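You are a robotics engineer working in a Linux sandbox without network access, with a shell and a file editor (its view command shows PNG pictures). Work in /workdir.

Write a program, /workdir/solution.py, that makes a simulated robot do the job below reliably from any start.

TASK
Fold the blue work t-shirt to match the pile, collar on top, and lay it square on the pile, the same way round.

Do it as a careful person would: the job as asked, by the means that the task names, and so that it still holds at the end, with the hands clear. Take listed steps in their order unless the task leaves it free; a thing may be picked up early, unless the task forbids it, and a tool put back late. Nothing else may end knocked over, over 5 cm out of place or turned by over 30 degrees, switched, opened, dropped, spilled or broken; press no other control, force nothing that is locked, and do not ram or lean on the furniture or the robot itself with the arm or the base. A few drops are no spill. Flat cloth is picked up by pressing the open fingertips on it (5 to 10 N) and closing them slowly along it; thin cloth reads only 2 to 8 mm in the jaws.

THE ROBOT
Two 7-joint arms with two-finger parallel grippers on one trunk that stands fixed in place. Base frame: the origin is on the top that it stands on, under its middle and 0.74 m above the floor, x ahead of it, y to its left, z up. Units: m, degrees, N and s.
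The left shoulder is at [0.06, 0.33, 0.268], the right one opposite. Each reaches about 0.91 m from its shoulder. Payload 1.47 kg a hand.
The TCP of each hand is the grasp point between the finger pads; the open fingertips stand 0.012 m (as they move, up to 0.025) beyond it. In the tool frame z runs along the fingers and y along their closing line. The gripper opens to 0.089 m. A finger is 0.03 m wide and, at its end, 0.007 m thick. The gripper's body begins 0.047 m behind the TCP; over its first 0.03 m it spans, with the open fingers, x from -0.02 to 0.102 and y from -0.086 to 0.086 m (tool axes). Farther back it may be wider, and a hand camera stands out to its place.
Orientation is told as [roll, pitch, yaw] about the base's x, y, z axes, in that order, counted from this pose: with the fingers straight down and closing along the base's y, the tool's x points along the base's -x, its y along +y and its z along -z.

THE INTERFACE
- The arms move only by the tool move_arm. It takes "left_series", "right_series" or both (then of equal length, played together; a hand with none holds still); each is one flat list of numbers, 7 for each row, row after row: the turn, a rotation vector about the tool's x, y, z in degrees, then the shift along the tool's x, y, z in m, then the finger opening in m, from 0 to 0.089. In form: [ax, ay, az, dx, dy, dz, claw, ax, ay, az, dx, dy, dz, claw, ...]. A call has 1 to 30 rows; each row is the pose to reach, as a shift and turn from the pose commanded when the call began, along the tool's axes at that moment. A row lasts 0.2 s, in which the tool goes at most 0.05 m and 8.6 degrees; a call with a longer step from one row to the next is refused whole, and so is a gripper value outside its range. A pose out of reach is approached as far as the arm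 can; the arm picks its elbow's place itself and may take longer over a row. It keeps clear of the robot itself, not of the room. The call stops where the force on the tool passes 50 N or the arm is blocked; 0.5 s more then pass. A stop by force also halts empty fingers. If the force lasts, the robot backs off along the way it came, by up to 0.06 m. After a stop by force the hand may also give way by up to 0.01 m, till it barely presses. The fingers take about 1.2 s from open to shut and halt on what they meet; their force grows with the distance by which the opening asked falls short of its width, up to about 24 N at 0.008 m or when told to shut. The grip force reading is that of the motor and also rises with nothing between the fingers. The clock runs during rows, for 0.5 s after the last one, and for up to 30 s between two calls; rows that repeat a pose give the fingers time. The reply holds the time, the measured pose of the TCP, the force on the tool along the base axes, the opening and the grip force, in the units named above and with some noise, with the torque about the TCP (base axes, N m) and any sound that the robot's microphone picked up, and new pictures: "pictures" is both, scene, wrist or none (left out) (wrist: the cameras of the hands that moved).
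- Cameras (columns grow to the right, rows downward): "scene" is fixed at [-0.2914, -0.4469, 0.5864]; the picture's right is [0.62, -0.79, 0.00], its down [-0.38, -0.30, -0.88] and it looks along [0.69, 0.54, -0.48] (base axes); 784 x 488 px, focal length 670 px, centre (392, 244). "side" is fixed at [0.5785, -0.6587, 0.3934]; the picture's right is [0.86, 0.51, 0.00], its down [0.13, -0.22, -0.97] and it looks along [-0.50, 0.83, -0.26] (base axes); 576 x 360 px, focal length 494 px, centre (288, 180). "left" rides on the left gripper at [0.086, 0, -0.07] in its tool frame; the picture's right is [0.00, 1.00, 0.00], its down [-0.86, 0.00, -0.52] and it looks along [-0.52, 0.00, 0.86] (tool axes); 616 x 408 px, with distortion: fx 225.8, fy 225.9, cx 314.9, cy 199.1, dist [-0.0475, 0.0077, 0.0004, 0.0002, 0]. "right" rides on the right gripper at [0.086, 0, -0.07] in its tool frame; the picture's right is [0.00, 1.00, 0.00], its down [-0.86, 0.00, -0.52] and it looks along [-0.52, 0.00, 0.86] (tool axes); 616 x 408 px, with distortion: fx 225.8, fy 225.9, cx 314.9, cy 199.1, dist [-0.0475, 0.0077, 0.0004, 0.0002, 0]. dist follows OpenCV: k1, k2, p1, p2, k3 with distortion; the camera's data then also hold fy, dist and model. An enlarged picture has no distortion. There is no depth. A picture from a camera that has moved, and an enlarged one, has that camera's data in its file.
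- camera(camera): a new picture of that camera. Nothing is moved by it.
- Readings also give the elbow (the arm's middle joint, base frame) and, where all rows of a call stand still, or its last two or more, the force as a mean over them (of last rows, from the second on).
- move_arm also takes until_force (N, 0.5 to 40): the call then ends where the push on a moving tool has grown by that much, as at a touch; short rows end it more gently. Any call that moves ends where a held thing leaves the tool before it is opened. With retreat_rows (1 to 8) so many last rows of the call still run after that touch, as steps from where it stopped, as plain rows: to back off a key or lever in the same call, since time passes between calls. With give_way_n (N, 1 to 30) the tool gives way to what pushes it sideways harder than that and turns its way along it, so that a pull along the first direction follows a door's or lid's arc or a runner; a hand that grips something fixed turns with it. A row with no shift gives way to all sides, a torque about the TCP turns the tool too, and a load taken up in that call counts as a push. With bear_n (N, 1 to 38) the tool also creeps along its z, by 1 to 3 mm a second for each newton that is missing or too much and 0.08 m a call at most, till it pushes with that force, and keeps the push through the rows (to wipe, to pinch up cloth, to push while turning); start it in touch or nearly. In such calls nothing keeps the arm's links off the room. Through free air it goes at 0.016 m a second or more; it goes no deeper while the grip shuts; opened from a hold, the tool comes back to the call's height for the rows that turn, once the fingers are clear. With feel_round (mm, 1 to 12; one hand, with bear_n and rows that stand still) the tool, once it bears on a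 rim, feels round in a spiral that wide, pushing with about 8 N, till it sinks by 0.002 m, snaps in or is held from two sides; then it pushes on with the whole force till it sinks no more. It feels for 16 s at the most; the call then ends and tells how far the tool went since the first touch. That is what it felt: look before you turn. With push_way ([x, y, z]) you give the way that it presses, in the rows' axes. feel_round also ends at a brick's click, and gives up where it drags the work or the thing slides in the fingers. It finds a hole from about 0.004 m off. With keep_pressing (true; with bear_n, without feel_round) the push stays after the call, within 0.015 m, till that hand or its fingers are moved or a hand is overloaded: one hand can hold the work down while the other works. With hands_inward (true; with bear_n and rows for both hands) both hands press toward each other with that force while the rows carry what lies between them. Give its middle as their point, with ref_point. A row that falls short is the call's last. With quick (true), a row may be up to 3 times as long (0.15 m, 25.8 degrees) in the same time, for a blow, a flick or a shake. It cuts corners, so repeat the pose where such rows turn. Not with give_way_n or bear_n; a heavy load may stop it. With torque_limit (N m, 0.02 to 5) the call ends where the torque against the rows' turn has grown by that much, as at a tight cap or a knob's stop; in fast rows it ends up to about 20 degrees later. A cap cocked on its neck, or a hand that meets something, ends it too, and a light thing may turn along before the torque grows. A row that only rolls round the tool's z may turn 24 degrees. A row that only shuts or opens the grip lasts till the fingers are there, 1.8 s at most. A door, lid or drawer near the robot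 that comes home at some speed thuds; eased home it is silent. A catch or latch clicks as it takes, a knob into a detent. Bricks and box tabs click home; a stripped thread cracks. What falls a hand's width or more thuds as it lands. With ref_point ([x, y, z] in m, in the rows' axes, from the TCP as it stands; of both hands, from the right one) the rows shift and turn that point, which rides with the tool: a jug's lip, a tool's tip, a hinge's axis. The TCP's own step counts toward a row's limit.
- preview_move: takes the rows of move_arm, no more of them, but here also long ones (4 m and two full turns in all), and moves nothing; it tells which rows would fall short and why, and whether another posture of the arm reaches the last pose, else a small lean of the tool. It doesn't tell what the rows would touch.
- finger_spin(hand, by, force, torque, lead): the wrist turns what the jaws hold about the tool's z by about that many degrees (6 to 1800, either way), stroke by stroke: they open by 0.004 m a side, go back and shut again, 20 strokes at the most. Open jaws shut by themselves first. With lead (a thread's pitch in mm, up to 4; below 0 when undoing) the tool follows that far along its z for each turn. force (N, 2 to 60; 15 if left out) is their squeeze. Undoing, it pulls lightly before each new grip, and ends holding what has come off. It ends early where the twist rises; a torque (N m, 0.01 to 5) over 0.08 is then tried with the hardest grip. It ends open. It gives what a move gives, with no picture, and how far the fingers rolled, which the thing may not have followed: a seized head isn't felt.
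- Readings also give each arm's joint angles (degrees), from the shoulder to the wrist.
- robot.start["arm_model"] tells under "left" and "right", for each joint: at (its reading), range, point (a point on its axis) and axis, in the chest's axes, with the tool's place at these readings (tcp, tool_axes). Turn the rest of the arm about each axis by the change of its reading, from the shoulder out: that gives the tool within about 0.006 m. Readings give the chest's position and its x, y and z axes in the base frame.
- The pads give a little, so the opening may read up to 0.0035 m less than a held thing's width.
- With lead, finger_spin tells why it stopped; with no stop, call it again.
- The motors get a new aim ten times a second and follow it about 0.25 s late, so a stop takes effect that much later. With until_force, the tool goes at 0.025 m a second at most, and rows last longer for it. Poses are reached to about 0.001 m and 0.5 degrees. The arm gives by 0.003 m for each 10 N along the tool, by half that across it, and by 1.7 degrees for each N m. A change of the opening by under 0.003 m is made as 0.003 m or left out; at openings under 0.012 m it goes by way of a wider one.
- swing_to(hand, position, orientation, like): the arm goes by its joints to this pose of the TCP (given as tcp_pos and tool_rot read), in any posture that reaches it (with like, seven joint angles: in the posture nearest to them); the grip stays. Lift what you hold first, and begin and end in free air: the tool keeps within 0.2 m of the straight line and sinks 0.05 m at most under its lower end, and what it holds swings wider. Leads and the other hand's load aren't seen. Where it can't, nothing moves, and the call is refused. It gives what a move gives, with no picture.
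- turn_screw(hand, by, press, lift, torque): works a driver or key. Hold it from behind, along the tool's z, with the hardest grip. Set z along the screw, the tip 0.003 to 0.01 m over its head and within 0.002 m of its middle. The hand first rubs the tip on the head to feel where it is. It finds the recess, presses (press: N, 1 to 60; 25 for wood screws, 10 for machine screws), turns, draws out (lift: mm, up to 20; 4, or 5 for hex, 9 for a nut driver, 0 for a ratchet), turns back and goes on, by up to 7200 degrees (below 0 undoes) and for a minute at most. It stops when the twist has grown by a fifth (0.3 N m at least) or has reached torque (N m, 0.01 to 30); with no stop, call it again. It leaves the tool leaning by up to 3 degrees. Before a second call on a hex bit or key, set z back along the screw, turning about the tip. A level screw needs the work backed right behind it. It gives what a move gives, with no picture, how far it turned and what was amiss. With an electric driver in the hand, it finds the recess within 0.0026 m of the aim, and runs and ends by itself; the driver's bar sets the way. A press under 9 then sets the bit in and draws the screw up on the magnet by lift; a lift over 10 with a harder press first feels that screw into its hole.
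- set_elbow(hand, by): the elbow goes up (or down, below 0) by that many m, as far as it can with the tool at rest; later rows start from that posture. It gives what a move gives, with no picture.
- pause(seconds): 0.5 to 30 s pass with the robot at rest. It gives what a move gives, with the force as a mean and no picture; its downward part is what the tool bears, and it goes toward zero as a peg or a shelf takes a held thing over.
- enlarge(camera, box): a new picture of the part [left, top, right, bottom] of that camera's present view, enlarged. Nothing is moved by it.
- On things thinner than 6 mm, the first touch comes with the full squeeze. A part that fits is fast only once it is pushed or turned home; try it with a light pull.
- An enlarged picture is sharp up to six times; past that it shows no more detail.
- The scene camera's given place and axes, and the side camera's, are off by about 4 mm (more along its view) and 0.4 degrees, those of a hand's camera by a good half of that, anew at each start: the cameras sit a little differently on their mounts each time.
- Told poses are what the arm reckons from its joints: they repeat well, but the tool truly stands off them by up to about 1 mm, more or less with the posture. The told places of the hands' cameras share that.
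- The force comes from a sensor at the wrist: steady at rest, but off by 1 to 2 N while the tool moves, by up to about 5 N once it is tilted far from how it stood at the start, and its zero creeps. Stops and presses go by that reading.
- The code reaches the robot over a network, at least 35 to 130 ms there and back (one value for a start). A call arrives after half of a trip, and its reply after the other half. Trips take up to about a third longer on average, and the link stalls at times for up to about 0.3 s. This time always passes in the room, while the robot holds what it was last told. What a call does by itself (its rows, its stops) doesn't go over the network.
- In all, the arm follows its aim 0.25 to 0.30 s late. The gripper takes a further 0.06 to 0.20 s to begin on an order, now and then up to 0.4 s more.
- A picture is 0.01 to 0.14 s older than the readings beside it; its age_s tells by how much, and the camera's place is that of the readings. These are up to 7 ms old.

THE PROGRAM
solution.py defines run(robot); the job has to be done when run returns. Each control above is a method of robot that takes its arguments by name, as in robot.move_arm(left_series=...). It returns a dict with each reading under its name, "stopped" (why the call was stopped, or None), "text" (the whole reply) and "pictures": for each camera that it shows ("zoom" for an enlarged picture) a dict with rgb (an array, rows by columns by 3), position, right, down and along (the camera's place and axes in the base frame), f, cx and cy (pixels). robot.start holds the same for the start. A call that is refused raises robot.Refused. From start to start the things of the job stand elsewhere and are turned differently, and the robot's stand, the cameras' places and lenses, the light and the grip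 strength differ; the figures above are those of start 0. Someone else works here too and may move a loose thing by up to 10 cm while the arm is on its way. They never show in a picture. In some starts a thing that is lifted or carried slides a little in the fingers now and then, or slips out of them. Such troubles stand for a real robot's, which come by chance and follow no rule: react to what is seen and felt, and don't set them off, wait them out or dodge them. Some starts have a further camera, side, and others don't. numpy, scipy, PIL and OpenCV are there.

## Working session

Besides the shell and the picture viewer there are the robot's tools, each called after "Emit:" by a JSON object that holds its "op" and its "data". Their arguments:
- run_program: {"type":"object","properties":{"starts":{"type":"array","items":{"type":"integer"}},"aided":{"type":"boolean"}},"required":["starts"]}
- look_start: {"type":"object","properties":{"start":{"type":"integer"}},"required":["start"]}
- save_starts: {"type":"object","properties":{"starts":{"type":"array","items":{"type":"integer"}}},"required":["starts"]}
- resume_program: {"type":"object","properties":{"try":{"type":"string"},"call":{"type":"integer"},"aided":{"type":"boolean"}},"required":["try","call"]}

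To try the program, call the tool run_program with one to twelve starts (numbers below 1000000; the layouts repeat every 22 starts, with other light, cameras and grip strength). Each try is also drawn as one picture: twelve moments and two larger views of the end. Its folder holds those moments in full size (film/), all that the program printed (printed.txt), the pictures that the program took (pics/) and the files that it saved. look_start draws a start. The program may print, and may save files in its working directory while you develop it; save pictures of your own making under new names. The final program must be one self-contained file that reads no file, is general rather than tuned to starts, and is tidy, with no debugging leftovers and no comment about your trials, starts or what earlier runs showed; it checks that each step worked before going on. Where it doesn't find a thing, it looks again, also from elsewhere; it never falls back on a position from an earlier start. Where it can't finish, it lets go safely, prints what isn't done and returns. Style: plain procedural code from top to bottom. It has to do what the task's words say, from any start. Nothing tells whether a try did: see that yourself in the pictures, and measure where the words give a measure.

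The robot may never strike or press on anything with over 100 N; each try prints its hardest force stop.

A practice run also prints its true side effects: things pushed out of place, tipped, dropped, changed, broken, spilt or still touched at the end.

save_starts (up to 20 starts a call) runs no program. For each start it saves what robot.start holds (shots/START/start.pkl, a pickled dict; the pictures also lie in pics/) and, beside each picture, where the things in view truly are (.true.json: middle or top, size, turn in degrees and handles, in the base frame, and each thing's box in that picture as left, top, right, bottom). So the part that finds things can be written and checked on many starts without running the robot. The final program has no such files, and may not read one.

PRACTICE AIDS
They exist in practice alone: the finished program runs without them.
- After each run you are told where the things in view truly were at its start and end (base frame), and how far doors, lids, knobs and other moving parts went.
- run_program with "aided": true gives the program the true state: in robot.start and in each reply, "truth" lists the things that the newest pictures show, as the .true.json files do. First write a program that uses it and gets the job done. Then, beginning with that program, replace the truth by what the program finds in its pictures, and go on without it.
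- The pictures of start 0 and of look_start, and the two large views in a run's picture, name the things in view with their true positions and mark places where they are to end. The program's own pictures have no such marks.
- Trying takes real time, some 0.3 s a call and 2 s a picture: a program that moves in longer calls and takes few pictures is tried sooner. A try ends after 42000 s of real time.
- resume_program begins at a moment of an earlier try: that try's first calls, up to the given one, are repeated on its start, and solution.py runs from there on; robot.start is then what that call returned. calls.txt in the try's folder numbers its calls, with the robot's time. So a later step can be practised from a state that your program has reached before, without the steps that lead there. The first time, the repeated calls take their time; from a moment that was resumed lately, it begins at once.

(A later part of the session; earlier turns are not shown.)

View /workdir/view/c.jpg

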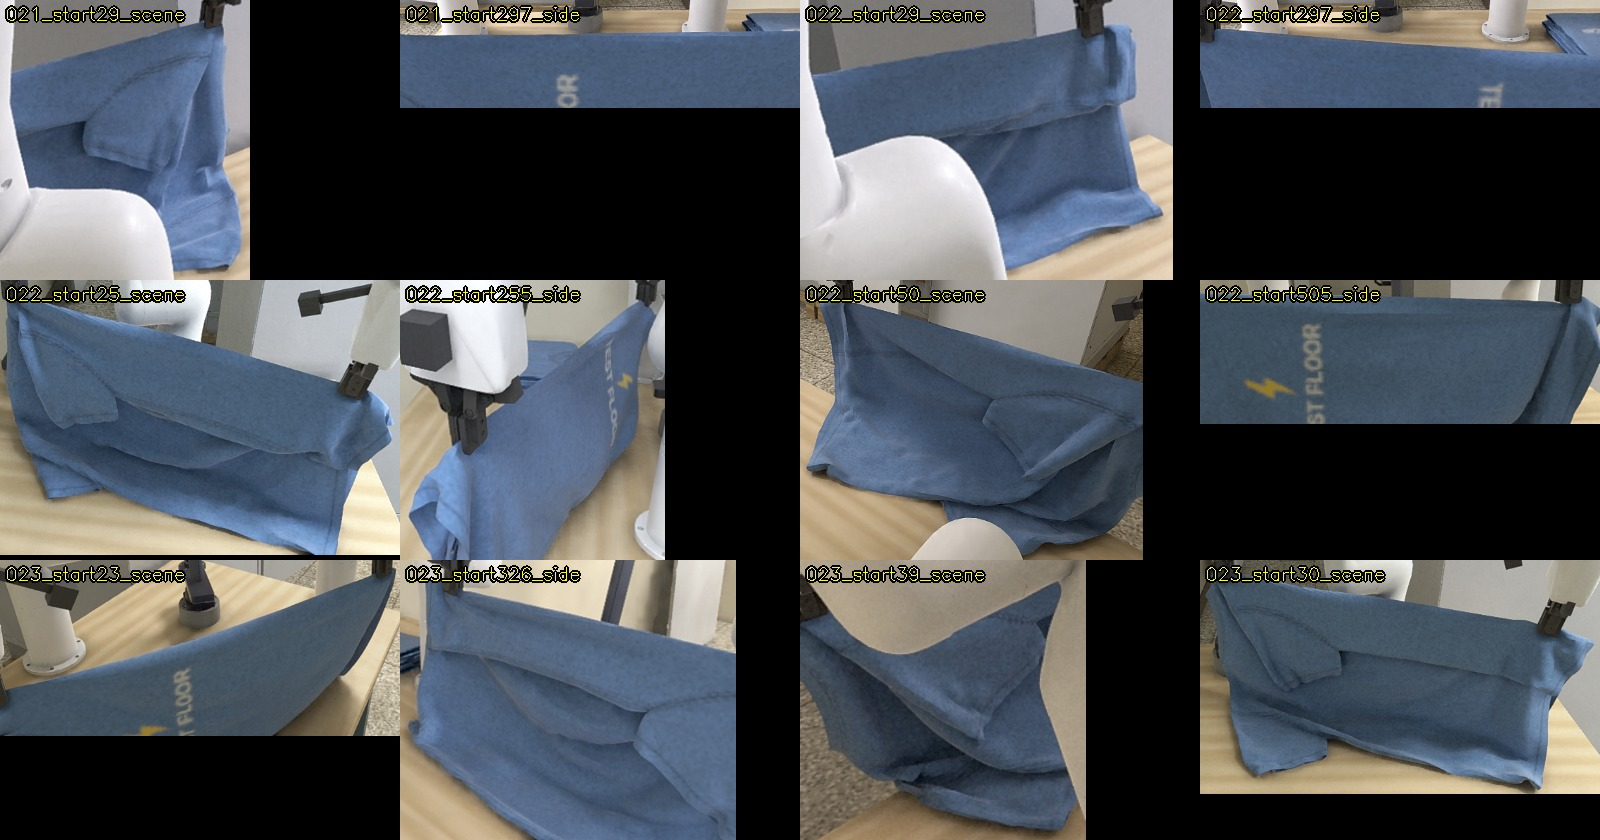

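```bash
cd /workdir && cat src/a_head.py src/b_plan.py src/c_move.py
```

```text
"""Fold the t-shirt like those on the pile and lay it on top of them.

The shirt is handled four times, each time with both hands:
1. It is hung from its sleeves and laid down so that the hem lies open.
2. It is hung from the hem and laid down front up, with the shoulders flat.
3. It is hung from one side fold and laid down over the other: a strip as wide as the pile.
4. The strip is hung from its middle, which halves it, and is laid on the pile, collar first.

Places are in the base frame, in m and degrees. Pairs are in the order left hand, right hand.
"""
import itertools
import re

import cv2
import numpy as np
from scipy import ndimage, sparse
from scipy.linalg import block_diag
from scipy.spatial.transform import Rotation, Slerp

HANDS = ("left", "right")
WIDE_OPEN = 0.089
FINGERTIP = 0.0246

SHIRT_LENGTH = 0.685
SHIRT_WIDTH = 0.48
FOLDED = np.array([0.35, 0.275])
LETTERING_BEHIND = 0.072
PILE_HEIGHT = 0.06
TABLE = np.array([1.2, 0.7])

# Maps of the workplace, as seen from above, have a value for each of these places.
CELL = 0.002
GRID = np.stack(np.meshgrid(np.arange(-0.5, 1.1, CELL), np.arange(-1.0, 1.0, CELL), indexing="ij"), -1)

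# What the program knows: the robot, its last reply, its arms, the table and the pile.
KNOWN = {}


class Setback(Exception):
    """A step did not work."""


# ---------------------------------------------------------------- plane geometry

def heading(angle):
    return np.stack([np.cos(np.radians(angle)), np.sin(np.radians(angle))], -1)


def bearing(vector):
    return np.degrees(np.arctan2(vector[..., 1], vector[..., 0]))


def wrapped(angle):
    return (angle + 180) % 360 - 180


def from_frame(frame, points):
    """Table places of points given as (ahead, leftward) in a frame (x, y, angle)."""
    frame, points = np.asarray(frame, float), np.asarray(points, float)
    return (frame[..., :2] + points[..., :1] * heading(frame[..., 2])
            + points[..., 1:2] * heading(frame[..., 2] + 90))


def to_frame(frame, points):
    return (np.asarray(points)[..., :2] - frame[:2]) @ heading(frame[2] + np.array([0, 90])).T


def moved(frame, point, turn=0.0):
    return np.array([*from_frame(frame, point), frame[2] + turn])


def mirrored(points):
    return np.array([(ahead, sign * aside) for ahead, aside in points for sign in (1, -1)])


def outside(frame, size, points):
    """How far points lie outside a rectangle about a frame; below zero inside it."""
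    over = np.abs(to_frame(frame, points)) - size / 2
    return np.linalg.norm(np.maximum(over, 0), axis=-1) + np.minimum(over.max(-1), 0)


def looked_up(values, points):
    """The values of a map at some points."""
    cells = (points[..., :2] - GRID[0, 0]) / CELL
    return ndimage.map_coordinates(values, np.moveaxis(cells, -1, 0), order=1, mode="nearest")


# ---------------------------------------------------------------- planning for the arms

# The robot as balls. Those of the left arm: the joint they ride on, their place from it
# with all joints at zero, and their radius. The right arm is its mirror image.
ARM_BALLS = np.array([
    [0, .005, .012, 0, .057], [1, 0, -.07, 0, .064], [1, .005, -.07, .1, .064], [1, 0, 0, .11, .053],
    [1, 0, 0, .19, .05], [2, .047, -.028, 0, .055], [3, 0, .072, -.005, .056], [3, -.071, .062, .076, .057],
    [3, -.08, 0, .08, .055], [3, -.075, 0, .15, .051], [4, 0, .01, -.13, .042], [4, 0, .053, -.07, .036],
    [4, 0, .048, 0, .047], [5, 0, -.013, 0, .047], [5, -.076, 0, -.005, .045], [5, -.076, 0, .06, .045],
    [6, 0, 0, .035, .05], [6, 0, .035, .087, .03], [6, 0, -.035, .087, .03], [6, -.05, 0, .03, .015],
    [6, -.088, 0, .075, .022], [6, .045, 0, .045, .027], [6, 0, 0, .14, .02]])
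RIDES_ON, RADII = ARM_BALLS[:, 0].astype(int), ARM_BALLS[:, 4]
STAND_BALLS = np.array([[.06, y, z, .062] for y in (.33, -.33) for z in (.03, .1, .17)]
                       + [[0, 0, .04, .055], [.05, 0, .1, .04], [-.05, 0, .1, .055]]
                       + [[.018 - .24 * z, 0, z, .027] for z in np.arange(.16, .85, .05)]
                       + [[-.18, y, .85, .05] for y in (.045, -.045)])
MARGIN = 0.018

# How firmly an aim holds a hand to its place, to level fingertips, to its twist, to its lean
# and to its distance from the other hand.
EXACT = (300, 60, 60, 60, 0)
PASSING = (300, 0, 0, 30, 0)
PINCHING = (500, 60, 30, 3, 0)
PLUCKING = (300, 60, 1.5, 3, 0)
LAYING = (200, 3, 6, 1, 500)
CARRYING = (50, 1, 3.5, 0.7, 500)
LEAVING = (30, 1, 2, 0.7, 0)


def aim(tip, facing, firmness, lean=0.0):
    """A hand's aim: its fingertips' place, the bearing of its camera side and its lean that way."""
    return np.array([*tip, facing, lean, *firmness], float)


def aimed_axes(aims):
    turns = np.stack([aims[..., 3], -aims[..., 4]], -1).reshape(-1, 2)
    axes = Rotation.from_euler("ZY", turns, degrees=True).as_matrix() * [1, -1, -1]
    return axes.reshape(aims.shape[:-1] + (3, 3))


def arm_chain(side, angles):
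    """Joint places, the links' turns, fingertip and tool axes of one arm for rows of joint angles."""
    model = KNOWN["arms"][side]
    turn, shift = np.tile(np.eye(3), (len(angles), 1, 1)), KNOWN["chest"]
    places, turns = [], []
    for axis, point, change in zip(model["axis"], model["point"], (angles - model["at"]).T):
        places.append(turn @ point + shift)
        turn = turn @ Rotation.from_rotvec(np.outer(change, axis), degrees=True).as_matrix()
        turns.append(turn)
        shift = places[-1] - turn @ point
    tool = turn @ model["tool_axes"].T
    return np.stack(places, 1), np.stack(turns, 1), turn @ model["tcp"] + shift + FINGERTIP * tool[:, :, 2], tool


def held_point(tip, tool):
    """Held cloth hangs from a place a little behind the tips of leaning fingers, toward their upper edge."""
    return tip + np.concatenate([-0.014 * tool[..., :2, 2], 0.005 * tool[..., 2:, 0] ** 2], -1)


def overlap(balls, radii, others, other_radii):
    """How deep each ball lies in the others."""
    squares = ((balls ** 2).sum(-1)[..., None] + (others ** 2).sum(-1)[..., None, :]
               - 2 * balls @ np.swapaxes(others, -1, -2))
    depths = np.maximum(radii[:, None] + other_radii - np.sqrt(np.abs(squares)), 0)
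    return np.sqrt(np.einsum("...i,...i", depths, depths))


def faults(postures, aims, caution):
    """All that is amiss with each posture of both arms: missed aims, joint limits and lack of room.

    The caution tells how many times the usual margin is kept.
    """
    wanted, margin = aimed_axes(aims), caution * KNOWN["margin"]
    terms, both, tips = [], [], []
    for side in (0, 1):
        angles, firmness = postures[:, side], aims[:, side, 5:]
        places, turns, tip, tool = arm_chain(side, angles)
        tip, askew = held_point(tip, tool), tool - wanted[:, side]
        terms += [firmness[:, :1] * (tip - aims[:, side, :3]), firmness[:, 1:2] * askew[:, 2:, 1],
                  firmness[:, 2:3] * askew[:, :2, 1], firmness[:, 3:4] * askew[:, :, 2]]
        low, high = KNOWN["arms"][side]["range"].T + min(caution, 1) * np.array([[8, 8, 8, 38, 8, 8, 8], [-8] * 7])
        terms += [0.5 * (angles - np.clip(angles, low, high)), 0.004 * min(caution, 1) * angles[:, [2, 4]]]
        balls = places[:, RIDES_ON] + np.einsum("nbij,bj->nbi", turns[:, RIDES_ON], KNOWN["arms"][side]["balls"])
        off_pile = np.hypot(np.maximum(outside(KNOWN["pile"], FOLDED + 0.03, balls), 0),
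                            np.maximum(balls[..., 2] - PILE_HEIGHT, 0))
        terms += [100 * np.maximum(RADII + 0.8 * margin - np.minimum(balls[..., 2], off_pile), 0),
                  170 * np.maximum(RADII[4:] + margin - looked_up(KNOWN["space"], balls[:, 4:]), 0),
                  130 * overlap(balls[:, 4:], RADII[4:] + 1.4 * margin, STAND_BALLS[:, :3], STAND_BALLS[:, 3]),
                  150 * overlap(balls[:, 11:], RADII[11:] + min(margin, MARGIN), balls[:, :5], RADII[:5])]
        both.append(balls)
        tips.append(tip)
    stretch = np.linalg.norm(tips[0] - tips[1], axis=1) - np.linalg.norm(aims[:, 0, :3] - aims[:, 1, :3], axis=1)
    padded = RADII + margin * np.where(RIDES_ON < 6, 0.8, 0.5)
    return np.concatenate(terms + [(aims[:, :, 9].min(1) * stretch)[:, None], 130 * overlap(both[0], padded, both[1], padded)], 1)


def step_weights(postures, stiffness):
    """The cost of the steps between postures, as a quadratic form.

    Rows move an arm by the least change of its joints, so a step that swings the elbow about a
    resting tool cannot be had and weighs heavily.
    """
    count = len(postures) - 1
    blocks = np.zeros((count, 2, 7, count, 2, 7))
    for side in (0, 1):
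        places, turns, tip, _ = arm_chain(side, (postures[1:, side] + postures[:-1, side]) / 2)
        axes = np.einsum("nkij,kj->nki", turns, KNOWN["arms"][side]["axis"])
        effects = np.concatenate([np.cross(axes, tip[:, None] - places), axes], 2)
        for step, idle in enumerate(np.linalg.svd(effects)[0][:, :, 6]):
            blocks[step, side, :, step, side] = stiffness[0] * np.eye(7) + stiffness[1] * np.outer(idle, idle)
    steps = np.kron(np.diff(np.eye(count + 1), axis=0), np.eye(14))
    return steps.T @ blocks.reshape(14 * count, -1) @ steps


def halved(run):
    """A run of aims or postures with a further one in the middle of each step."""
    return np.insert(run, range(1, len(run)), (run[1:] + run[:-1]) / 2, 0)


def solve(aims, postures, rounds=25, movable=True, stiffness=(4e-4, 0.06), caution=1):
    """Improve a run of postures toward a run of aims by damped least squares; gives cost and postures.

    Halfway between two postures only the room counts.
    """
    def cost_of(run):
        return (faults(halved(run), aims, caution) ** 2).sum() + run.ravel() @ weights @ run.ravel()

    count, damping = len(aims), 0.03
    aims = np.insert(aims, range(1, count), 0, 0)
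    halving = sparse.kron(halved(np.eye(count)), sparse.eye(14), "csr")
    free = np.repeat(np.broadcast_to(movable, (count, 2)), 7)
    nudges = 0.01 * np.eye(15)[:, 1:].reshape(15, 2, 7)
    for _ in range(rounds):
        weights = step_weights(postures, stiffness)
        nudged = (halved(postures)[:, None] + nudges).reshape(-1, 2, 7)
        terms = faults(nudged, np.repeat(aims, 15, 0), caution).reshape(len(aims), 15, -1)
        slopes = (terms[:, 1:] - terms[:, :1]) / 0.01
        gradient = halving.T @ (slopes @ terms[:, 0, :, None]).ravel() + weights @ postures.ravel()
        curvature = halving.T @ block_diag(*(slopes @ slopes.transpose(0, 2, 1))) @ halving + weights
        curvature = curvature[np.ix_(free, free)]
        cost = cost_of(postures)
        while damping < 1e3:
            better = postures.copy()
            better.ravel()[free] -= np.linalg.solve(curvature + damping * np.eye(free.sum()), gradient[free])
            if cost_of(better) < cost:
                postures, damping = better, damping / 3
                break
            damping *= 5
        else:
            break
    return cost_of(postures), postures


def first_guess(aims, swivels=(0, 0)):
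    """Postures near the aims, with each elbow straight above its arm or swivelled outward by an angle."""
    bends = np.array(list(itertools.product(range(-100, 100, 8), range(36, 174, 8), range(-10, 170, 8))))
    samples = np.zeros((len(bends), 7))
    samples[:, [1, 3, 5]] = bends
    postures = np.zeros((len(aims), 2, 7))
    for side in (0, 1):
        places, _, tip, tool = arm_chain(side, samples)
        way = aims[:, side, :2] - places[0, 0, :2]
        misses = np.hypot(tip[:, 0] - places[0, 0, 0] - np.linalg.norm(way, axis=1)[:, None], tip[:, 2] - aims[:, side, 2:3])
        misses += np.maximum(0.15 - np.hypot(places[:, 4, 0] - places[0, 0, 0], np.maximum(places[:, 4, 2] - 0.3, 0)), 0)
        postures[:, side] = samples[np.argmin(12 * misses + np.abs(tool[:, 0, 2] - 0.15) + tool[:, 2, 2], 1)]
        sense = KNOWN["arms"][side]["axis"][0, 2]
        postures[:, side, 0] = sense * bearing(way)
        postures[:, side, 6] = np.clip(sense * np.unwrap(wrapped(bearing(way) - aims[:, side, 3]), period=360), -165, 165)
        if swivels[side]:
            places = arm_chain(side, postures[:, side])[0]
            line = places[:, 4] - places[:, 0]
            swivel = sense * swivels[side] * line / np.linalg.norm(line, axis=1)[:, None]
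            upper_arm = Rotation.from_euler("ZYZ", postures[:, side, :3] * [sense, 1, 1], degrees=True)
            angles = (Rotation.from_rotvec(swivel, degrees=True) * upper_arm).as_euler("ZYZ", degrees=True)
            postures[:, side, :3] = (angles * [sense, -1, sense] + [270, 180, 90]) % 360 - [90, 180, 270]
            postures[:, side, 4] = -swivels[side]
    return postures


def crowding(run, caution):
    """The worst lack of room anywhere along a run of postures."""
    run = halved(halved(run))
    return (faults(run, np.zeros((len(run), 2, 10)), caution) ** 2).sum(1).max()


# ---------------------------------------------------------------- moving

def call(control, **arguments):
    """Use a control of the robot and keep its readings."""
    reply = getattr(KNOWN["robot"], control)(**arguments)
    if "left_tcp_pos" in reply:
        KNOWN["reply"] = reply
    return reply


def readings(name):
    return np.array([KNOWN["reply"][f"{hand}_{name}"] for hand in HANDS], float)


def pose_now(side):
    """The TCP and the tool's axes as last read."""
    return (readings("tcp_pos")[side],
            Rotation.from_euler("xyz", readings("tool_rot")[side], degrees=True).as_matrix() * [-1, 1, -1])


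def tips_now():
    return np.array([place + FINGERTIP * axes[:, 2] for place, axes in map(pose_now, (0, 1))])


def tips_of(postures):
    return np.stack([arm_chain(side, postures[:, side])[2] for side in (0, 1)], 1)


def rows_through(postures, sides, pace, turn):
    """The series that lead the hands through the poses of a run of postures, in rows of that size at most."""
    shifts, turns = [], []
    for side in sides:
        place, axes = pose_now(side)
        _, _, tips, tools = arm_chain(side, postures[:, side])
        shifts.append(np.r_[[np.zeros(3)], (tips - FINGERTIP * tools[:, :, 2] - place) @ axes])
        turns.append(Rotation.from_matrix(np.r_[[np.eye(3)], axes.T @ tools]))
    sizes = [np.linalg.norm(np.diff(shift, axis=0), axis=1) / pace for shift in shifts]
    sizes += [np.degrees((each[:-1].inv() * each[1:]).magnitude()) / turn for each in turns]
    marks = np.r_[0, np.cumsum(np.max(sizes, 0) // 1 + 1)]
    rows = np.arange(1, marks[-1] + 1)
    return {f"{HANDS[side]}_series": np.column_stack(
        [Slerp(marks, each)(rows).as_rotvec(degrees=True), *[np.interp(rows, marks, axis) for axis in shift.T],
         np.full(len(rows), KNOWN["jaws"][side])]).ravel().tolist() for side, shift, each in zip(sides, shifts, turns)}


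def follow(postures, sides=(0, 1), pace=0.04):
    """Move the hands through a run of postures, in as few calls as will do."""
    while len(postures):
        for count in range(len(postures), 0, -1):
            series = rows_through(postures[:count], sides, pace, 8.2)
            if all(len(rows) <= 30 * 7 for rows in series.values()):
                break
        stopped = call("move_arm", **series)["stopped"]
        if stopped:
            raise Setback(f"a move was stopped: {stopped}")
        if np.linalg.norm(tips_of(postures)[count - 1] - tips_now(), axis=1)[list(sides)].max() > 0.025:
            raise Setback("a move fell short")
        postures = postures[count:]


def shortfall(postures, sides):
    """By how much the robot says it would miss the poses of a run of postures."""
    text = call("preview_move", **rows_through(postures, sides, np.inf, np.inf))["text"]
    return max(map(float, re.findall(r"short by (\d+\.?\d*) m", text)), default=0.0)


def set_jaws(openings, sides=(0, 1), **options):
    """Run the jaws through some openings while the hands stand still."""
    rows = [number for opening in openings for number in (0, 0, 0, 0, 0, 0, float(opening))]
    KNOWN["jaws"][list(sides)] = openings[-1]
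    call("move_arm", **{f"{HANDS[side]}_series": rows for side in sides}, **options)


def swing(posture):
    """Swing the arms, one after the other, to a posture in free air."""
    for side in (1, 0):
        if np.abs(readings("joint angles") - posture)[side].max() < 4:
            continue
        _, _, tip, tool = arm_chain(side, posture[None, side])
        turn = Rotation.from_matrix(tool[0] * [-1, 1, -1]).as_euler("xyz", degrees=True)
        stopped = call("swing_to", hand=HANDS[side], position=(tip[0] - FINGERTIP * tool[0, :, 2]).tolist(),
                       orientation=turn.tolist(), like=posture[side].tolist())["stopped"]
        if stopped:
            raise Setback(f"a swing was stopped: {stopped}")


def rest_aims(lean=5.0, outward=0.0):
    """Aims high over the table, from where the hands' cameras overlook it."""
    return np.array([aim((0.365 + 0.003 * lean, 0.24 * sign, 0.525), outward * sign, EXACT, lean) for sign in (1, -1)])


def posture_for(aims):
    aims = np.array([aims, aims])
    return solve(aims, first_guess(aims))[1][0]


def way_up(posture, steps=8):
    """A run of postures by which rows lead from a posture to the resting places, however the hands face there."""
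    aims = np.zeros((steps + 1, 2, 10))
    aims[-1] = [aim(each[:3], 0, PASSING) for each in rest_aims()]
    straight = np.linspace(posture, posture_for(rest_aims()), steps + 1)
    straight[..., 6] = posture[:, 6]
    return solve(aims, straight, 30, np.arange(steps + 1)[:, None] > 0, (2e-3, 1.0), 2)[1]


def withdraw():
    """Take both hands, open, to their resting places, unless they are there."""
    KNOWN["jaws"][:] = WIDE_OPEN
    if np.linalg.norm(readings("tcp_pos") - rest_aims()[:, :3], axis=1).max() > 0.1:
        follow(way_up(readings("joint angles"))[1:])


def set_out(posture):
    """Go to a posture by way of the resting places, where elbows and wrists are swung to suit it."""
    withdraw()
    run = way_up(posture)[::-1]
    swing(run[0])
    follow(run[1:])


def hand_pictures(sides=(0, 1)):
    return [call("camera", camera=HANDS[side])["pictures"][HANDS[side]] for side in sides]


def pinch(opening, sides):
    """Press the open fingertips on the cloth and shut them slowly along it."""
    closing = np.linspace(opening, 0, int(opening / 0.014) + 2)
    set_jaws([opening, opening, *closing], sides, bear_n=6.0)


def check_grip(least, sides):
    for side in sides:
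        if readings("gripper_width")[side] < least:
            raise Setback(f"the {HANDS[side]} hand does not hold the cloth")
```

```bash
cd /workdir && cat src/d_see.py src/e_route.py
```

```text
# ---------------------------------------------------------------- seeing

BLUE = 0.15


def seen_at(picture, values, places, height):
    """Values over a hand's picture, read at places of that height; NaN out of view and behind the open jaws."""
    rays = np.concatenate([places, np.full(places.shape[:-1] + (1,), height)], -1) - picture["position"]
    depth = np.maximum(rays @ picture["along"], 1e-3)
    x, y = np.clip(rays @ picture["right"] / depth, -2.5, 2.5), np.clip(rays @ picture["down"] / depth, -1.5, 1.5)
    hidden = (y > 0.74) | ((y > 0.16) & (np.abs(x) > 0.3) & (np.abs(x) < 0.55 + 1.4 * y))
    k1, k2, p1, p2, k3 = picture.get("dist", [0] * 5)
    square = x * x + y * y
    scale = 1 + square * (k1 + square * (k2 + square * k3))
    column = picture["cx"] + picture["f"] * (x * scale + 2 * p1 * x * y + p2 * (square + 2 * x * x))
    row = picture["cy"] + picture.get("fy", picture["f"]) * (y * scale + p1 * (square + 2 * y * y) + 2 * p2 * x * y)
    read = ndimage.map_coordinates(values, [row - 0.5, column - 0.5], order=1, cval=np.nan)
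    return np.where(hidden, np.nan, read)


def blueness(picture, places, height):
    red, _, blue = np.moveaxis(picture["rgb"].astype(float), 2, 0)
    return seen_at(picture, (blue - red) / (blue + red + 20), places, height)


def blend(pictures, layers, places):
    """One map from a map per picture, each counting most straight under its camera; zero where none sees."""
    weights = np.array([np.isfinite(layer) / (0.05 + ((places - picture["position"][:2]) ** 2).sum(-1)) ** 3
                        for picture, layer in zip(pictures, layers)])
    return (weights * np.nan_to_num(layers)).sum(0) / np.maximum(weights.sum(0), 1e-9)


def blue_map(pictures, places, height):
    return blend(pictures, [blueness(picture, places, height) for picture in pictures], places)


def depth_in(area):
    """How far each cell lies inside an area; below zero outside it."""
    return (ndimage.distance_transform_edt(area) - ndimage.distance_transform_edt(~area)) * CELL


def best_rectangle(scores, size):
    """The frame of the rectangle of that size that gathers the most of a map over the grid, and its mean."""
    def best_at(angle):
        frame = np.array([0.3, 0.0, angle])
        cells = np.float32((from_frame(frame, patch) - GRID[0, 0]) / CELL)
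        means = cv2.blur(cv2.remap(smooth, cells[..., 1], cells[..., 0], cv2.INTER_LINEAR), window,
                         borderType=cv2.BORDER_CONSTANT)
        return means.max(), *from_frame(frame, patch[means >= means.max() - 1e-4].mean(0)), angle

    step = 0.005
    smooth = cv2.GaussianBlur(np.float32(scores), (0, 0), 1.5)
    patch = np.stack(np.meshgrid(*[np.arange(-1.1, 1.1, step)] * 2, indexing="ij"), -1)
    window = tuple(int(side / step) // 2 * 2 + 1 for side in size[::-1])
    rough = max(best_at(angle) for angle in range(0, 180, 2))[3]
    mean, *frame = max(best_at(angle) for angle in rough + np.arange(-2, 2.1, 0.5))
    return np.array(frame), mean


def find_table(pictures):
    """The table is the rectangle across whose edges the warm colour of the wood falls off most."""
    slopes = []
    for picture in pictures:
        tint = blueness(picture, GRID, 0.0)
        slope = np.gradient(ndimage.gaussian_filter(np.where(tint > BLUE, np.nan, tint), 2), CELL)
        slopes.append(slope / np.hypot(np.hypot(*slope), 3.0))
    outflow = sum(np.gradient(blend(pictures, [slope[axis] for slope in slopes], GRID), CELL, axis=axis)
                  for axis in (0, 1))
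    frame, mean = best_rectangle(outflow, TABLE)
    return frame, mean * TABLE.prod() / (2 * TABLE.sum())


def find_space(pictures):
    """How far each cell lies inside the space for the arms: the table, the robot's place and where grainy floor shows."""
    table = outside(KNOWN["table"], TABLE, GRID)
    clear = table < 0.02
    for picture in pictures:
        light = np.log(picture["rgb"].sum(-1) + 30.0)
        grain = ndimage.median_filter(np.abs(ndimage.gaussian_laplace(light, 1.2))[::2, ::2], 7)
        grain = seen_at(picture, cv2.resize(grain, light.shape[::-1]), GRID, 0.0)
        clear |= grain > 1.25 * np.nanmedian(grain[table < 0])
    clear = ndimage.gaussian_filter(clear * 1.0, 0.015 / CELL) > 0.5
    own = np.all(np.abs(GRID) < (0.22, 0.48), -1)
    free = (table < 0) | own | (depth_in(clear) > 0.075)
    return ndimage.gaussian_filter(depth_in(free), 3)


def find_pile(pictures):
    """The pile is the blue rectangle; its frame points to the collar, away from the lettering."""
    tint = blue_map(pictures, GRID, PILE_HEIGHT - 0.01)
    frame, filled = best_rectangle(ndimage.binary_fill_holes(tint > BLUE), FOLDED)
    inner = outside(frame, FOLDED, GRID) < -0.045
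    printed = inner & (tint < 0.7 * np.median(tint[inner]))
    if printed.sum() < 50:
        return frame, 0.0
    if to_frame(frame, GRID[printed])[:, 0].mean() > 0:
        frame[2] = wrapped(frame[2] + 180)
    return frame, filled


def find_shirt(pictures, height):
    """The cells that the shirt covers: the largest blue patch on the table beside the pile, if there is one."""
    tint = blue_map(pictures, GRID, height)
    tint[(outside(KNOWN["table"], TABLE, GRID) > 0.04) | (outside(KNOWN["pile"], FOLDED, GRID) < 0.025)] = 0
    patches, count = ndimage.label(ndimage.binary_opening(tint > BLUE, iterations=2))
    areas = np.bincount(patches.ravel())[1:] * CELL ** 2
    if not count or areas.max() < 0.02:
        return None
    return ndimage.binary_fill_holes(patches == 1 + areas.argmax())


def farthest(cloth, angle):
    """The point of the shirt that lies farthest toward a bearing."""
    points = GRID[cloth]
    reach = points @ heading(angle)
    return points[reach > reach.max() - CELL].mean(0)


def far_ends(cloth, bearings):
    """Places just inside the two ends of the shirt, along that one of some bearings in which it is longest."""
    points = GRID[cloth]
    angle = max(bearings, key=lambda angle: np.ptp(points @ heading(angle)))
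    ends = [farthest(cloth, angle), farthest(cloth, angle + 180)]
    return np.array([points[np.linalg.norm(points - end, axis=1) < 0.048].mean(0) for end in ends])


def hem_corners(cloth, angle):
    """The corners of a hem that lies toward a bearing: the one to the left of that way, then the other."""
    return np.array([farthest(cloth, angle + 32), farthest(cloth, angle - 32)])


def find_neck(cloth, angle):
    """The frame between the tips of a collar that lies toward a bearing, and how far the outline there is off its shape."""
    shape = mirrored([(-0.017, 0.02), (-0.011, 0.05), (-0.001, 0.074), (-0.013, 0.095), (-0.023, 0.12), (-0.036, 0.15)])
    middle = GRID[cloth].mean(0)
    tries = np.mgrid[-0.04:0.02:0.002, -0.1:0.1:0.002, -24:25:2].reshape(3, -1).T
    tries[:, 0] += (farthest(cloth, angle) - middle) @ heading(angle)
    frames = np.c_[from_frame((*middle, angle), tries), angle + tries[:, 2]]
    misfits = np.abs(looked_up(depth_in(cloth), from_frame(frames[:, None], shape))).mean(1)
    return frames[misfits.argmin()], misfits.min()


def edge_along(cloth, start, angle):
    """Where the shirt ends, going from a place on it toward a bearing."""
    ray = start + np.arange(0, 0.5, 0.001)[:, None] * heading(angle)
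    return ray[np.argmax(looked_up(cloth * 1.0, ray) < 0.5)]


def emblem_shows(pictures, places):
    """Whether the yellow emblem of the shirt's front shows at any of some places on the cloth."""
    return np.sum(blue_map(pictures, places, 0.005) < 0) > 12


def find_print(pictures, area, height):
    """The frame of the chest print within an area: the middle of its lettering, pointing to the yellow emblem."""
    tint = blue_map(pictures, GRID[area], height)
    places, pale = GRID[area][tint < 0.72 * np.median(tint)], tint[tint < 0.72 * np.median(tint)]
    if len(places) < 200 or pale.min() > -0.05:
        return None
    emblem = np.median(places[pale < pale.min() / 2], 0)
    letters = places[np.linalg.norm(places - emblem, axis=1) > 0.045]
    counts = [(np.sum(np.abs((letters - emblem) @ heading(angle) + 0.058) < 0.014), angle) for angle in range(360)]
    letters = letters[np.abs((letters - emblem) @ heading(max(counts)[1]) + 0.058) < 0.02]
    if len(letters) < 100:
        return None
    across = np.linalg.svd(letters - letters.mean(0), full_matrices=False)[2][1]
    frame = np.array([*letters.mean(0), bearing(across * np.sign(across @ (emblem - letters.mean(0))))])
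    frame[:2] = from_frame(frame, (0, np.percentile(to_frame(frame, letters)[:, 1], [2, 98]).mean()))
    return frame


# ---------------------------------------------------------------- routes for two hands with the shirt

HOVER = 0.13

# A side fold is held this far from the shoulder's edge and from the hem, with about this span between the hands.
SHOULDER_INSET, HEM_INSET, SPAN = 0.021, 0.055, 0.576
# The strip is this much narrower at the hem, which then lies hidden under the shoulders.
TAPER = 0.94


def free_room(places, overhang):
    """How far places lie from the pile, the robot's feet and a line that far beyond the table's edges."""
    room = np.minimum(overhang - outside(KNOWN["table"], TABLE, places), outside(KNOWN["pile"], FOLDED - 0.03, places) - 0.01)
    for x, y, _, radius in STAND_BALLS[STAND_BALLS[:, 2] < 0.15]:
        room = np.minimum(room, np.linalg.norm(places - (x, y), axis=-1) - radius + 0.01)
    return room


def places_for(outline, stations, ahead, count, overhang=0.0):
    """Good frames, pointing roughly to the bearing ahead, for laying cloth down; each with a cost.

    The outline of the cloth is given for the frame's left half, the stations of the hands as pairs.
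    """
    spots, step, half = GRID[::3, ::3], 3 * CELL, 80
    room = np.float32(free_room(spots, overhang))
    inside = room > 0
    found = []
    for off in range(-60, 61, 5):
        corners = np.int32(np.round(from_frame((0, 0, ahead + off), mirrored(outline)) / step + half))
        shape = cv2.fillConvexPoly(np.zeros((2 * half + 1,) * 2, np.uint8), cv2.convexHull(corners), 1).T
        gaps = cv2.erode(room, shape)[inside]
        frames = np.c_[spots[inside], np.full(len(gaps), ahead + off)]
        hands = left_first(from_frame(frames[:, None, None], np.reshape(stations, (-1, 2, 2))))
        reach, to_other = (np.linalg.norm(hands - KNOWN["shoulders"][::order], axis=-1) for order in (1, -1))
        strain = ((0.21 / np.minimum(reach, to_other)) ** 4 + (reach / 0.62) ** 8
                  + (np.maximum(0.05 - outside(KNOWN["pile"], FOLDED, hands), 0) / 0.02) ** 2
                  + (np.maximum(0.09 - looked_up(KNOWN["space"], hands), 0) / 0.03) ** 2)
        costs = (np.maximum(0.035 - gaps, 0) / 0.012) ** 2 + strain.sum((1, 2)) + (off / 35) ** 2
        found.append((costs.min(), off, frames[costs.argmin()]))
    chosen = []
    for cost, _, frame in sorted(found):
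        if all(abs(frame[2] - other[2]) >= 20 and cost < least + 8 for least, other in chosen):
            chosen.append((cost, frame))
    return chosen[:count]


def hands_at(frame, ahead, spread):
    """Places for the two hands, side by side across a frame."""
    return left_first(from_frame(frame, mirrored([(ahead, spread / 2)])))


def left_first(points):
    return np.take_along_axis(points, np.argsort(-points[..., 1:], -2), -2)


def stop(points, height, grips, firmness):
    """Aims for both hands. A grip is a facing, counted from the line from the right hand to the left, and a lean."""
    line = bearing(points[0] - points[1])
    return np.array([aim((*point, height + 0.017 * np.sin(np.radians(abs(lean)))), line + turn, firmness, lean)
                     for point, (turn, lean) in zip(points, grips)])


def upright_grips(*facings):
    return itertools.product([(facing, 0) for facing in facings], repeat=2)


def part_way(first, last, share):
    """Two hands' places on the way between two pairs of places; they turn so that the arms don't cross."""
    lines = np.array([first[0] - first[1], last[0] - last[1]])
    shares = np.array([1 - share, share])
    line = heading(90 + shares @ wrapped(bearing(lines) - 90)) * (shares @ np.linalg.norm(lines, axis=1))
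    return shares @ [first.mean(0), last.mean(0)] + np.outer([0.5, -0.5], line)


def route(points, grips, pinching, lift, frame, slack, lay, berth=0.22):
    """The legs of one handling: down to two points, up through (share of the way, height) to a slack spread,
    apart, along a frame through (ahead, height, widest spread), and away.

    On the way up the hands give the shoulders a berth.
    """
    laid = [(hands_at(frame, ahead, spread), height) for ahead, height, spread in [(*lay[0][:2], slack), *lay]]
    lifted = [(part_way(points, laid[0][0], share), height) for share, height in lift]
    for (pair, height), shoulder in itertools.product(lifted, KNOWN["shoulders"]):
        away = min(np.linspace(*pair, 9) - shoulder, key=np.linalg.norm)
        pair += away * max(berth / np.linalg.norm(away) - 1, 0) * min(height / 0.3, 1)
    return {"hover": [stop(points, HOVER, grips, LEAVING)],
            "down": [stop(points, height, grips, pinching) for height in (0.06, 0.008)],
            "lift": [stop(*each, grips, CARRYING) for each in lifted] + [stop(*laid[0], grips, LAYING)],
            "apart": [stop(*laid[1], grips, LAYING)],
            "lay": [stop(*each, grips, LAYING) for each in laid[2:]],
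            "away": [stop(laid[-1][0], laid[-1][1] + 0.1, grips, LEAVING)]}


def ranked(routes, keep=4, swivels=((0, 0),)):
    """Solve routes, each given with a price and a tag, into plans with postures for each leg; the best first."""
    trials = []
    for (price, legs, tag), swivel in itertools.product(routes, swivels):
        aims = np.concatenate(list(legs.values()))
        cost, run = solve(aims, first_guess(aims, swivel), 8)
        trials.append((price + cost + crowding(run, 1) / 10, price, aims, run, legs, tag))
    plans = []
    for _, price, aims, run, legs, tag in sorted(trials, key=lambda trial: trial[0]):
        alike = [plan for plan in plans if np.allclose(plan["aims"]["away"][0][:, :3], aims[-1, :, :3])]
        if len(plans) == keep or len(alike) == 2:
            continue
        cost, run = solve(aims, run, 40)
        parts = np.split(run, np.cumsum([len(leg) for leg in legs.values()]))
        cost += price + crowding(run, 1) / 3 + 5 * crowding(run, 0)
        plans.append(dict(zip(legs, parts), cost=cost, aims=legs, tag=tag))
    return sorted(plans, key=lambda plan: plan["cost"])


def sleeve_routes(ends, ahead):
    """Routes for laying the hem open; the tag is the frame that points from hem to collar."""
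    lift = [(0.12, 0.13), (0.35, 0.27), (0.6, 0.40), (0.85, 0.50)]
    lay = [(-0.035, 0.56, 0.65), (0.09, 0.43, 0.63), (0.195, 0.32, 0.61), (0.225, 0.21, 0.56), (0.23, 0.08, 0.48)]
    outline = [(-0.055, 0.24), (0.18, 0.29), (0.24, 0.25), (0.32, 0.1)]
    stations = mirrored([(-0.04, 0.3), (0, 0.215), (0.18, 0.3), (0.23, 0.25)])
    slack = min(np.linalg.norm(ends[0] - ends[1]), 0.55)
    return [(price, route(ends, grips, PLUCKING, lift, frame, slack, lay), frame)
            for price, frame in places_for(outline, stations, ahead, 2)
            for grips in upright_grips(0, -90, 180)]


def hem_routes(corners, ahead):
    """Routes for laying the shirt flat, with a pleat to shorten it; the tag is the frame that points from collar to hem."""
    lift = [(0.05, 0.14), (0.2, 0.30), (0.45, 0.46), (0.72, 0.61)]
    lay = [(-0.01, 0.7, 0.45)] + [(ahead, height, 0.433) for ahead, height in [
        (0.1, 0.56), (0.21, 0.425), (0.265, 0.37), (0.125, 0.225), (0.245, 0.125), (0.36, 0.042), (0.343, 0.012)]]
    outline = [(-0.01, 0.07), (0.075, 0.2), (0.14, 0.27), (0.23, 0.29), (0.4, 0.24)]
    stations = mirrored([(0.02, 0.215), (0.13, 0.215), (0.35, 0.215)])
    return [(price, route(left_first(corners), grips, PLUCKING, lift, frame, 0.405, lay), frame)
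            for price, frame in places_for(outline, stations, ahead, 3, 0.01)
            for grips in upright_grips(ahead + 135, ahead + 45)]


def strip_routes(fold_lines):
    """Routes for the side folds from the ends (shoulder, hem) of the left and the right fold line.

    The tag is the frame of the strip to be, pointing to its collar.
    """
    lift = [(0.05, 0.13), (0.25, 0.27), (0.5, 0.38), (0.75, 0.46)]
    lay = [(ahead, height, SPAN + 0.02) for ahead, height in [(0.078, 0.51), (-0.05, 0.379), (-0.127, 0.33), (-0.148, 0.27),
                                                              (-0.012, 0.15), (0.05, 0.083), (0.115, 0.018)]]
    outline = [(-SPAN / 2 - HEM_INSET, 0.125), (-0.15, 0.145), (0.2, 0.145), (SPAN / 2 + 0.015, 0.135), (SPAN / 2 + 0.035, 0.07)]
    stations = [((SPAN / 2, aside), (-SPAN / 2, aside)) for aside in (-0.135, 0, 0.135)] + [mirrored([(-0.03, 0.13)])]
    routes = []
    for price, strip in places_for(outline, stations, 90, 2, 0.03) + places_for(outline, stations, -90, 2, 0.03):
        hem_hand = int(strip[2] > 0)
        for (sign, points), grips in itertools.product(zip((1, -1), fold_lines), upright_grips(0, 180)):
            legs = route(points if hem_hand else points[::-1], grips, PINCHING, lift, strip + [0, 0, 90 * sign], SPAN - 0.04, lay)
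            for hem in (aims[hem_hand] for aims in legs["lay"] + legs["away"]):
                hem[:3] = *from_frame(strip, to_frame(strip, hem) * [1, TAPER]), hem[2] * TAPER
            routes.append((price, legs, strip))
    return routes


def pile_routes(crease, early):
    """Routes onto the pile from the frame in the middle of the strip's crease.

    The hand that comes from afar pinches with the lean that it needs over the pile, so that it
    does not twist the cloth. It lets go that many stops before the end.
    """
    pile, far = KNOWN["pile"], 1 - pile_side()
    shoulder = to_frame(pile, KNOWN["shoulders"][far])
    reach = np.hypot(shoulder[0] - 0.215, abs(shoulder[1]) - 0.085)
    asides = np.sign(shoulder[1]) * np.where(np.arange(2) == far, np.interp(reach, (0.84, 0.9), (0.078, 0.09)), -0.071)
    frame, spread = moved(pile, (0, asides.mean()), 180), np.ptp(asides)
    first = -np.clip(shoulder[0] + np.sqrt(max(0.9 ** 2 - (shoulder[1] - asides[far]) ** 2, 0)), 0.15, 0.2)
    lift = [(0, 0.2), (0.08, 0.37), (0.28, 0.425), (0.48, 0.425), (0.67, 0.425), (0.84, 0.425)]
    lay = [(ahead, PILE_HEIGHT + height, spread + 0.01) for ahead, height in
           [(first, 0.355), (first + 0.025, 0.315), (-0.11, 0.27), (-0.03, 0.21), (0.04, 0.15),
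            (0.08, 0.1), (0.11, 0.06), (0.133, 0.04), (0.152, 0.025)]]
    lean = np.interp(reach, (0.65, 0.845), (0, 45))
    choices = [[(180 * (1 - far), lean)] if side == far and lean > 12 else [(0, 0), (180, 0)] for side in (0, 1)]
    routes = []
    for grips in itertools.product(*choices):
        legs = route(from_frame(crease, np.c_[[0, 0], asides]), grips, PINCHING, lift, frame, spread - 0.01, lay, 0.17)
        if early:
            waiting = legs["lay"][-early - 1][far]
            for aims in legs["lay"][-early:] + legs["away"]:
                aims[far] = aim(waiting[:3] + [0, 0, 0.07], waiting[3], LEAVING)
        routes.append((8 * early, legs, early))
    return routes


def pile_side():
    """The arm that stands nearer to the pile."""
    return np.linalg.norm(KNOWN["shoulders"] - KNOWN["pile"][:2], axis=1).argmin()


def pile_plans(crease, earlies, keep):
    return ranked([each for early in earlies for each in pile_routes(crease, early)], keep, [(0, 0), 95 * np.eye(2)[pile_side()]])


def pull_routes(start, end, closing):
    """Routes for one hand that pinches the shirt on the pile, with its jaws along a bearing, and pulls it."""
    def at(point, height, firmness):
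        aims = rest_aims()
        aims[pile_side()] = aim((*point, PILE_HEIGHT + height), facing, firmness)
        return aims

    routes = []
    for facing in (closing + 90, closing - 90):
        routes.append((0, {"hover": [at(start, HOVER, LEAVING)], "down": [at(start, 0.07, PINCHING), at(start, 0.018, PINCHING)],
                           "lift": [at(start, 0.02, PINCHING)], "lay": [at(end, 0.02, PINCHING)],
                           "away": [at(end, HOVER, LEAVING)]}, facing))
    return routes
```

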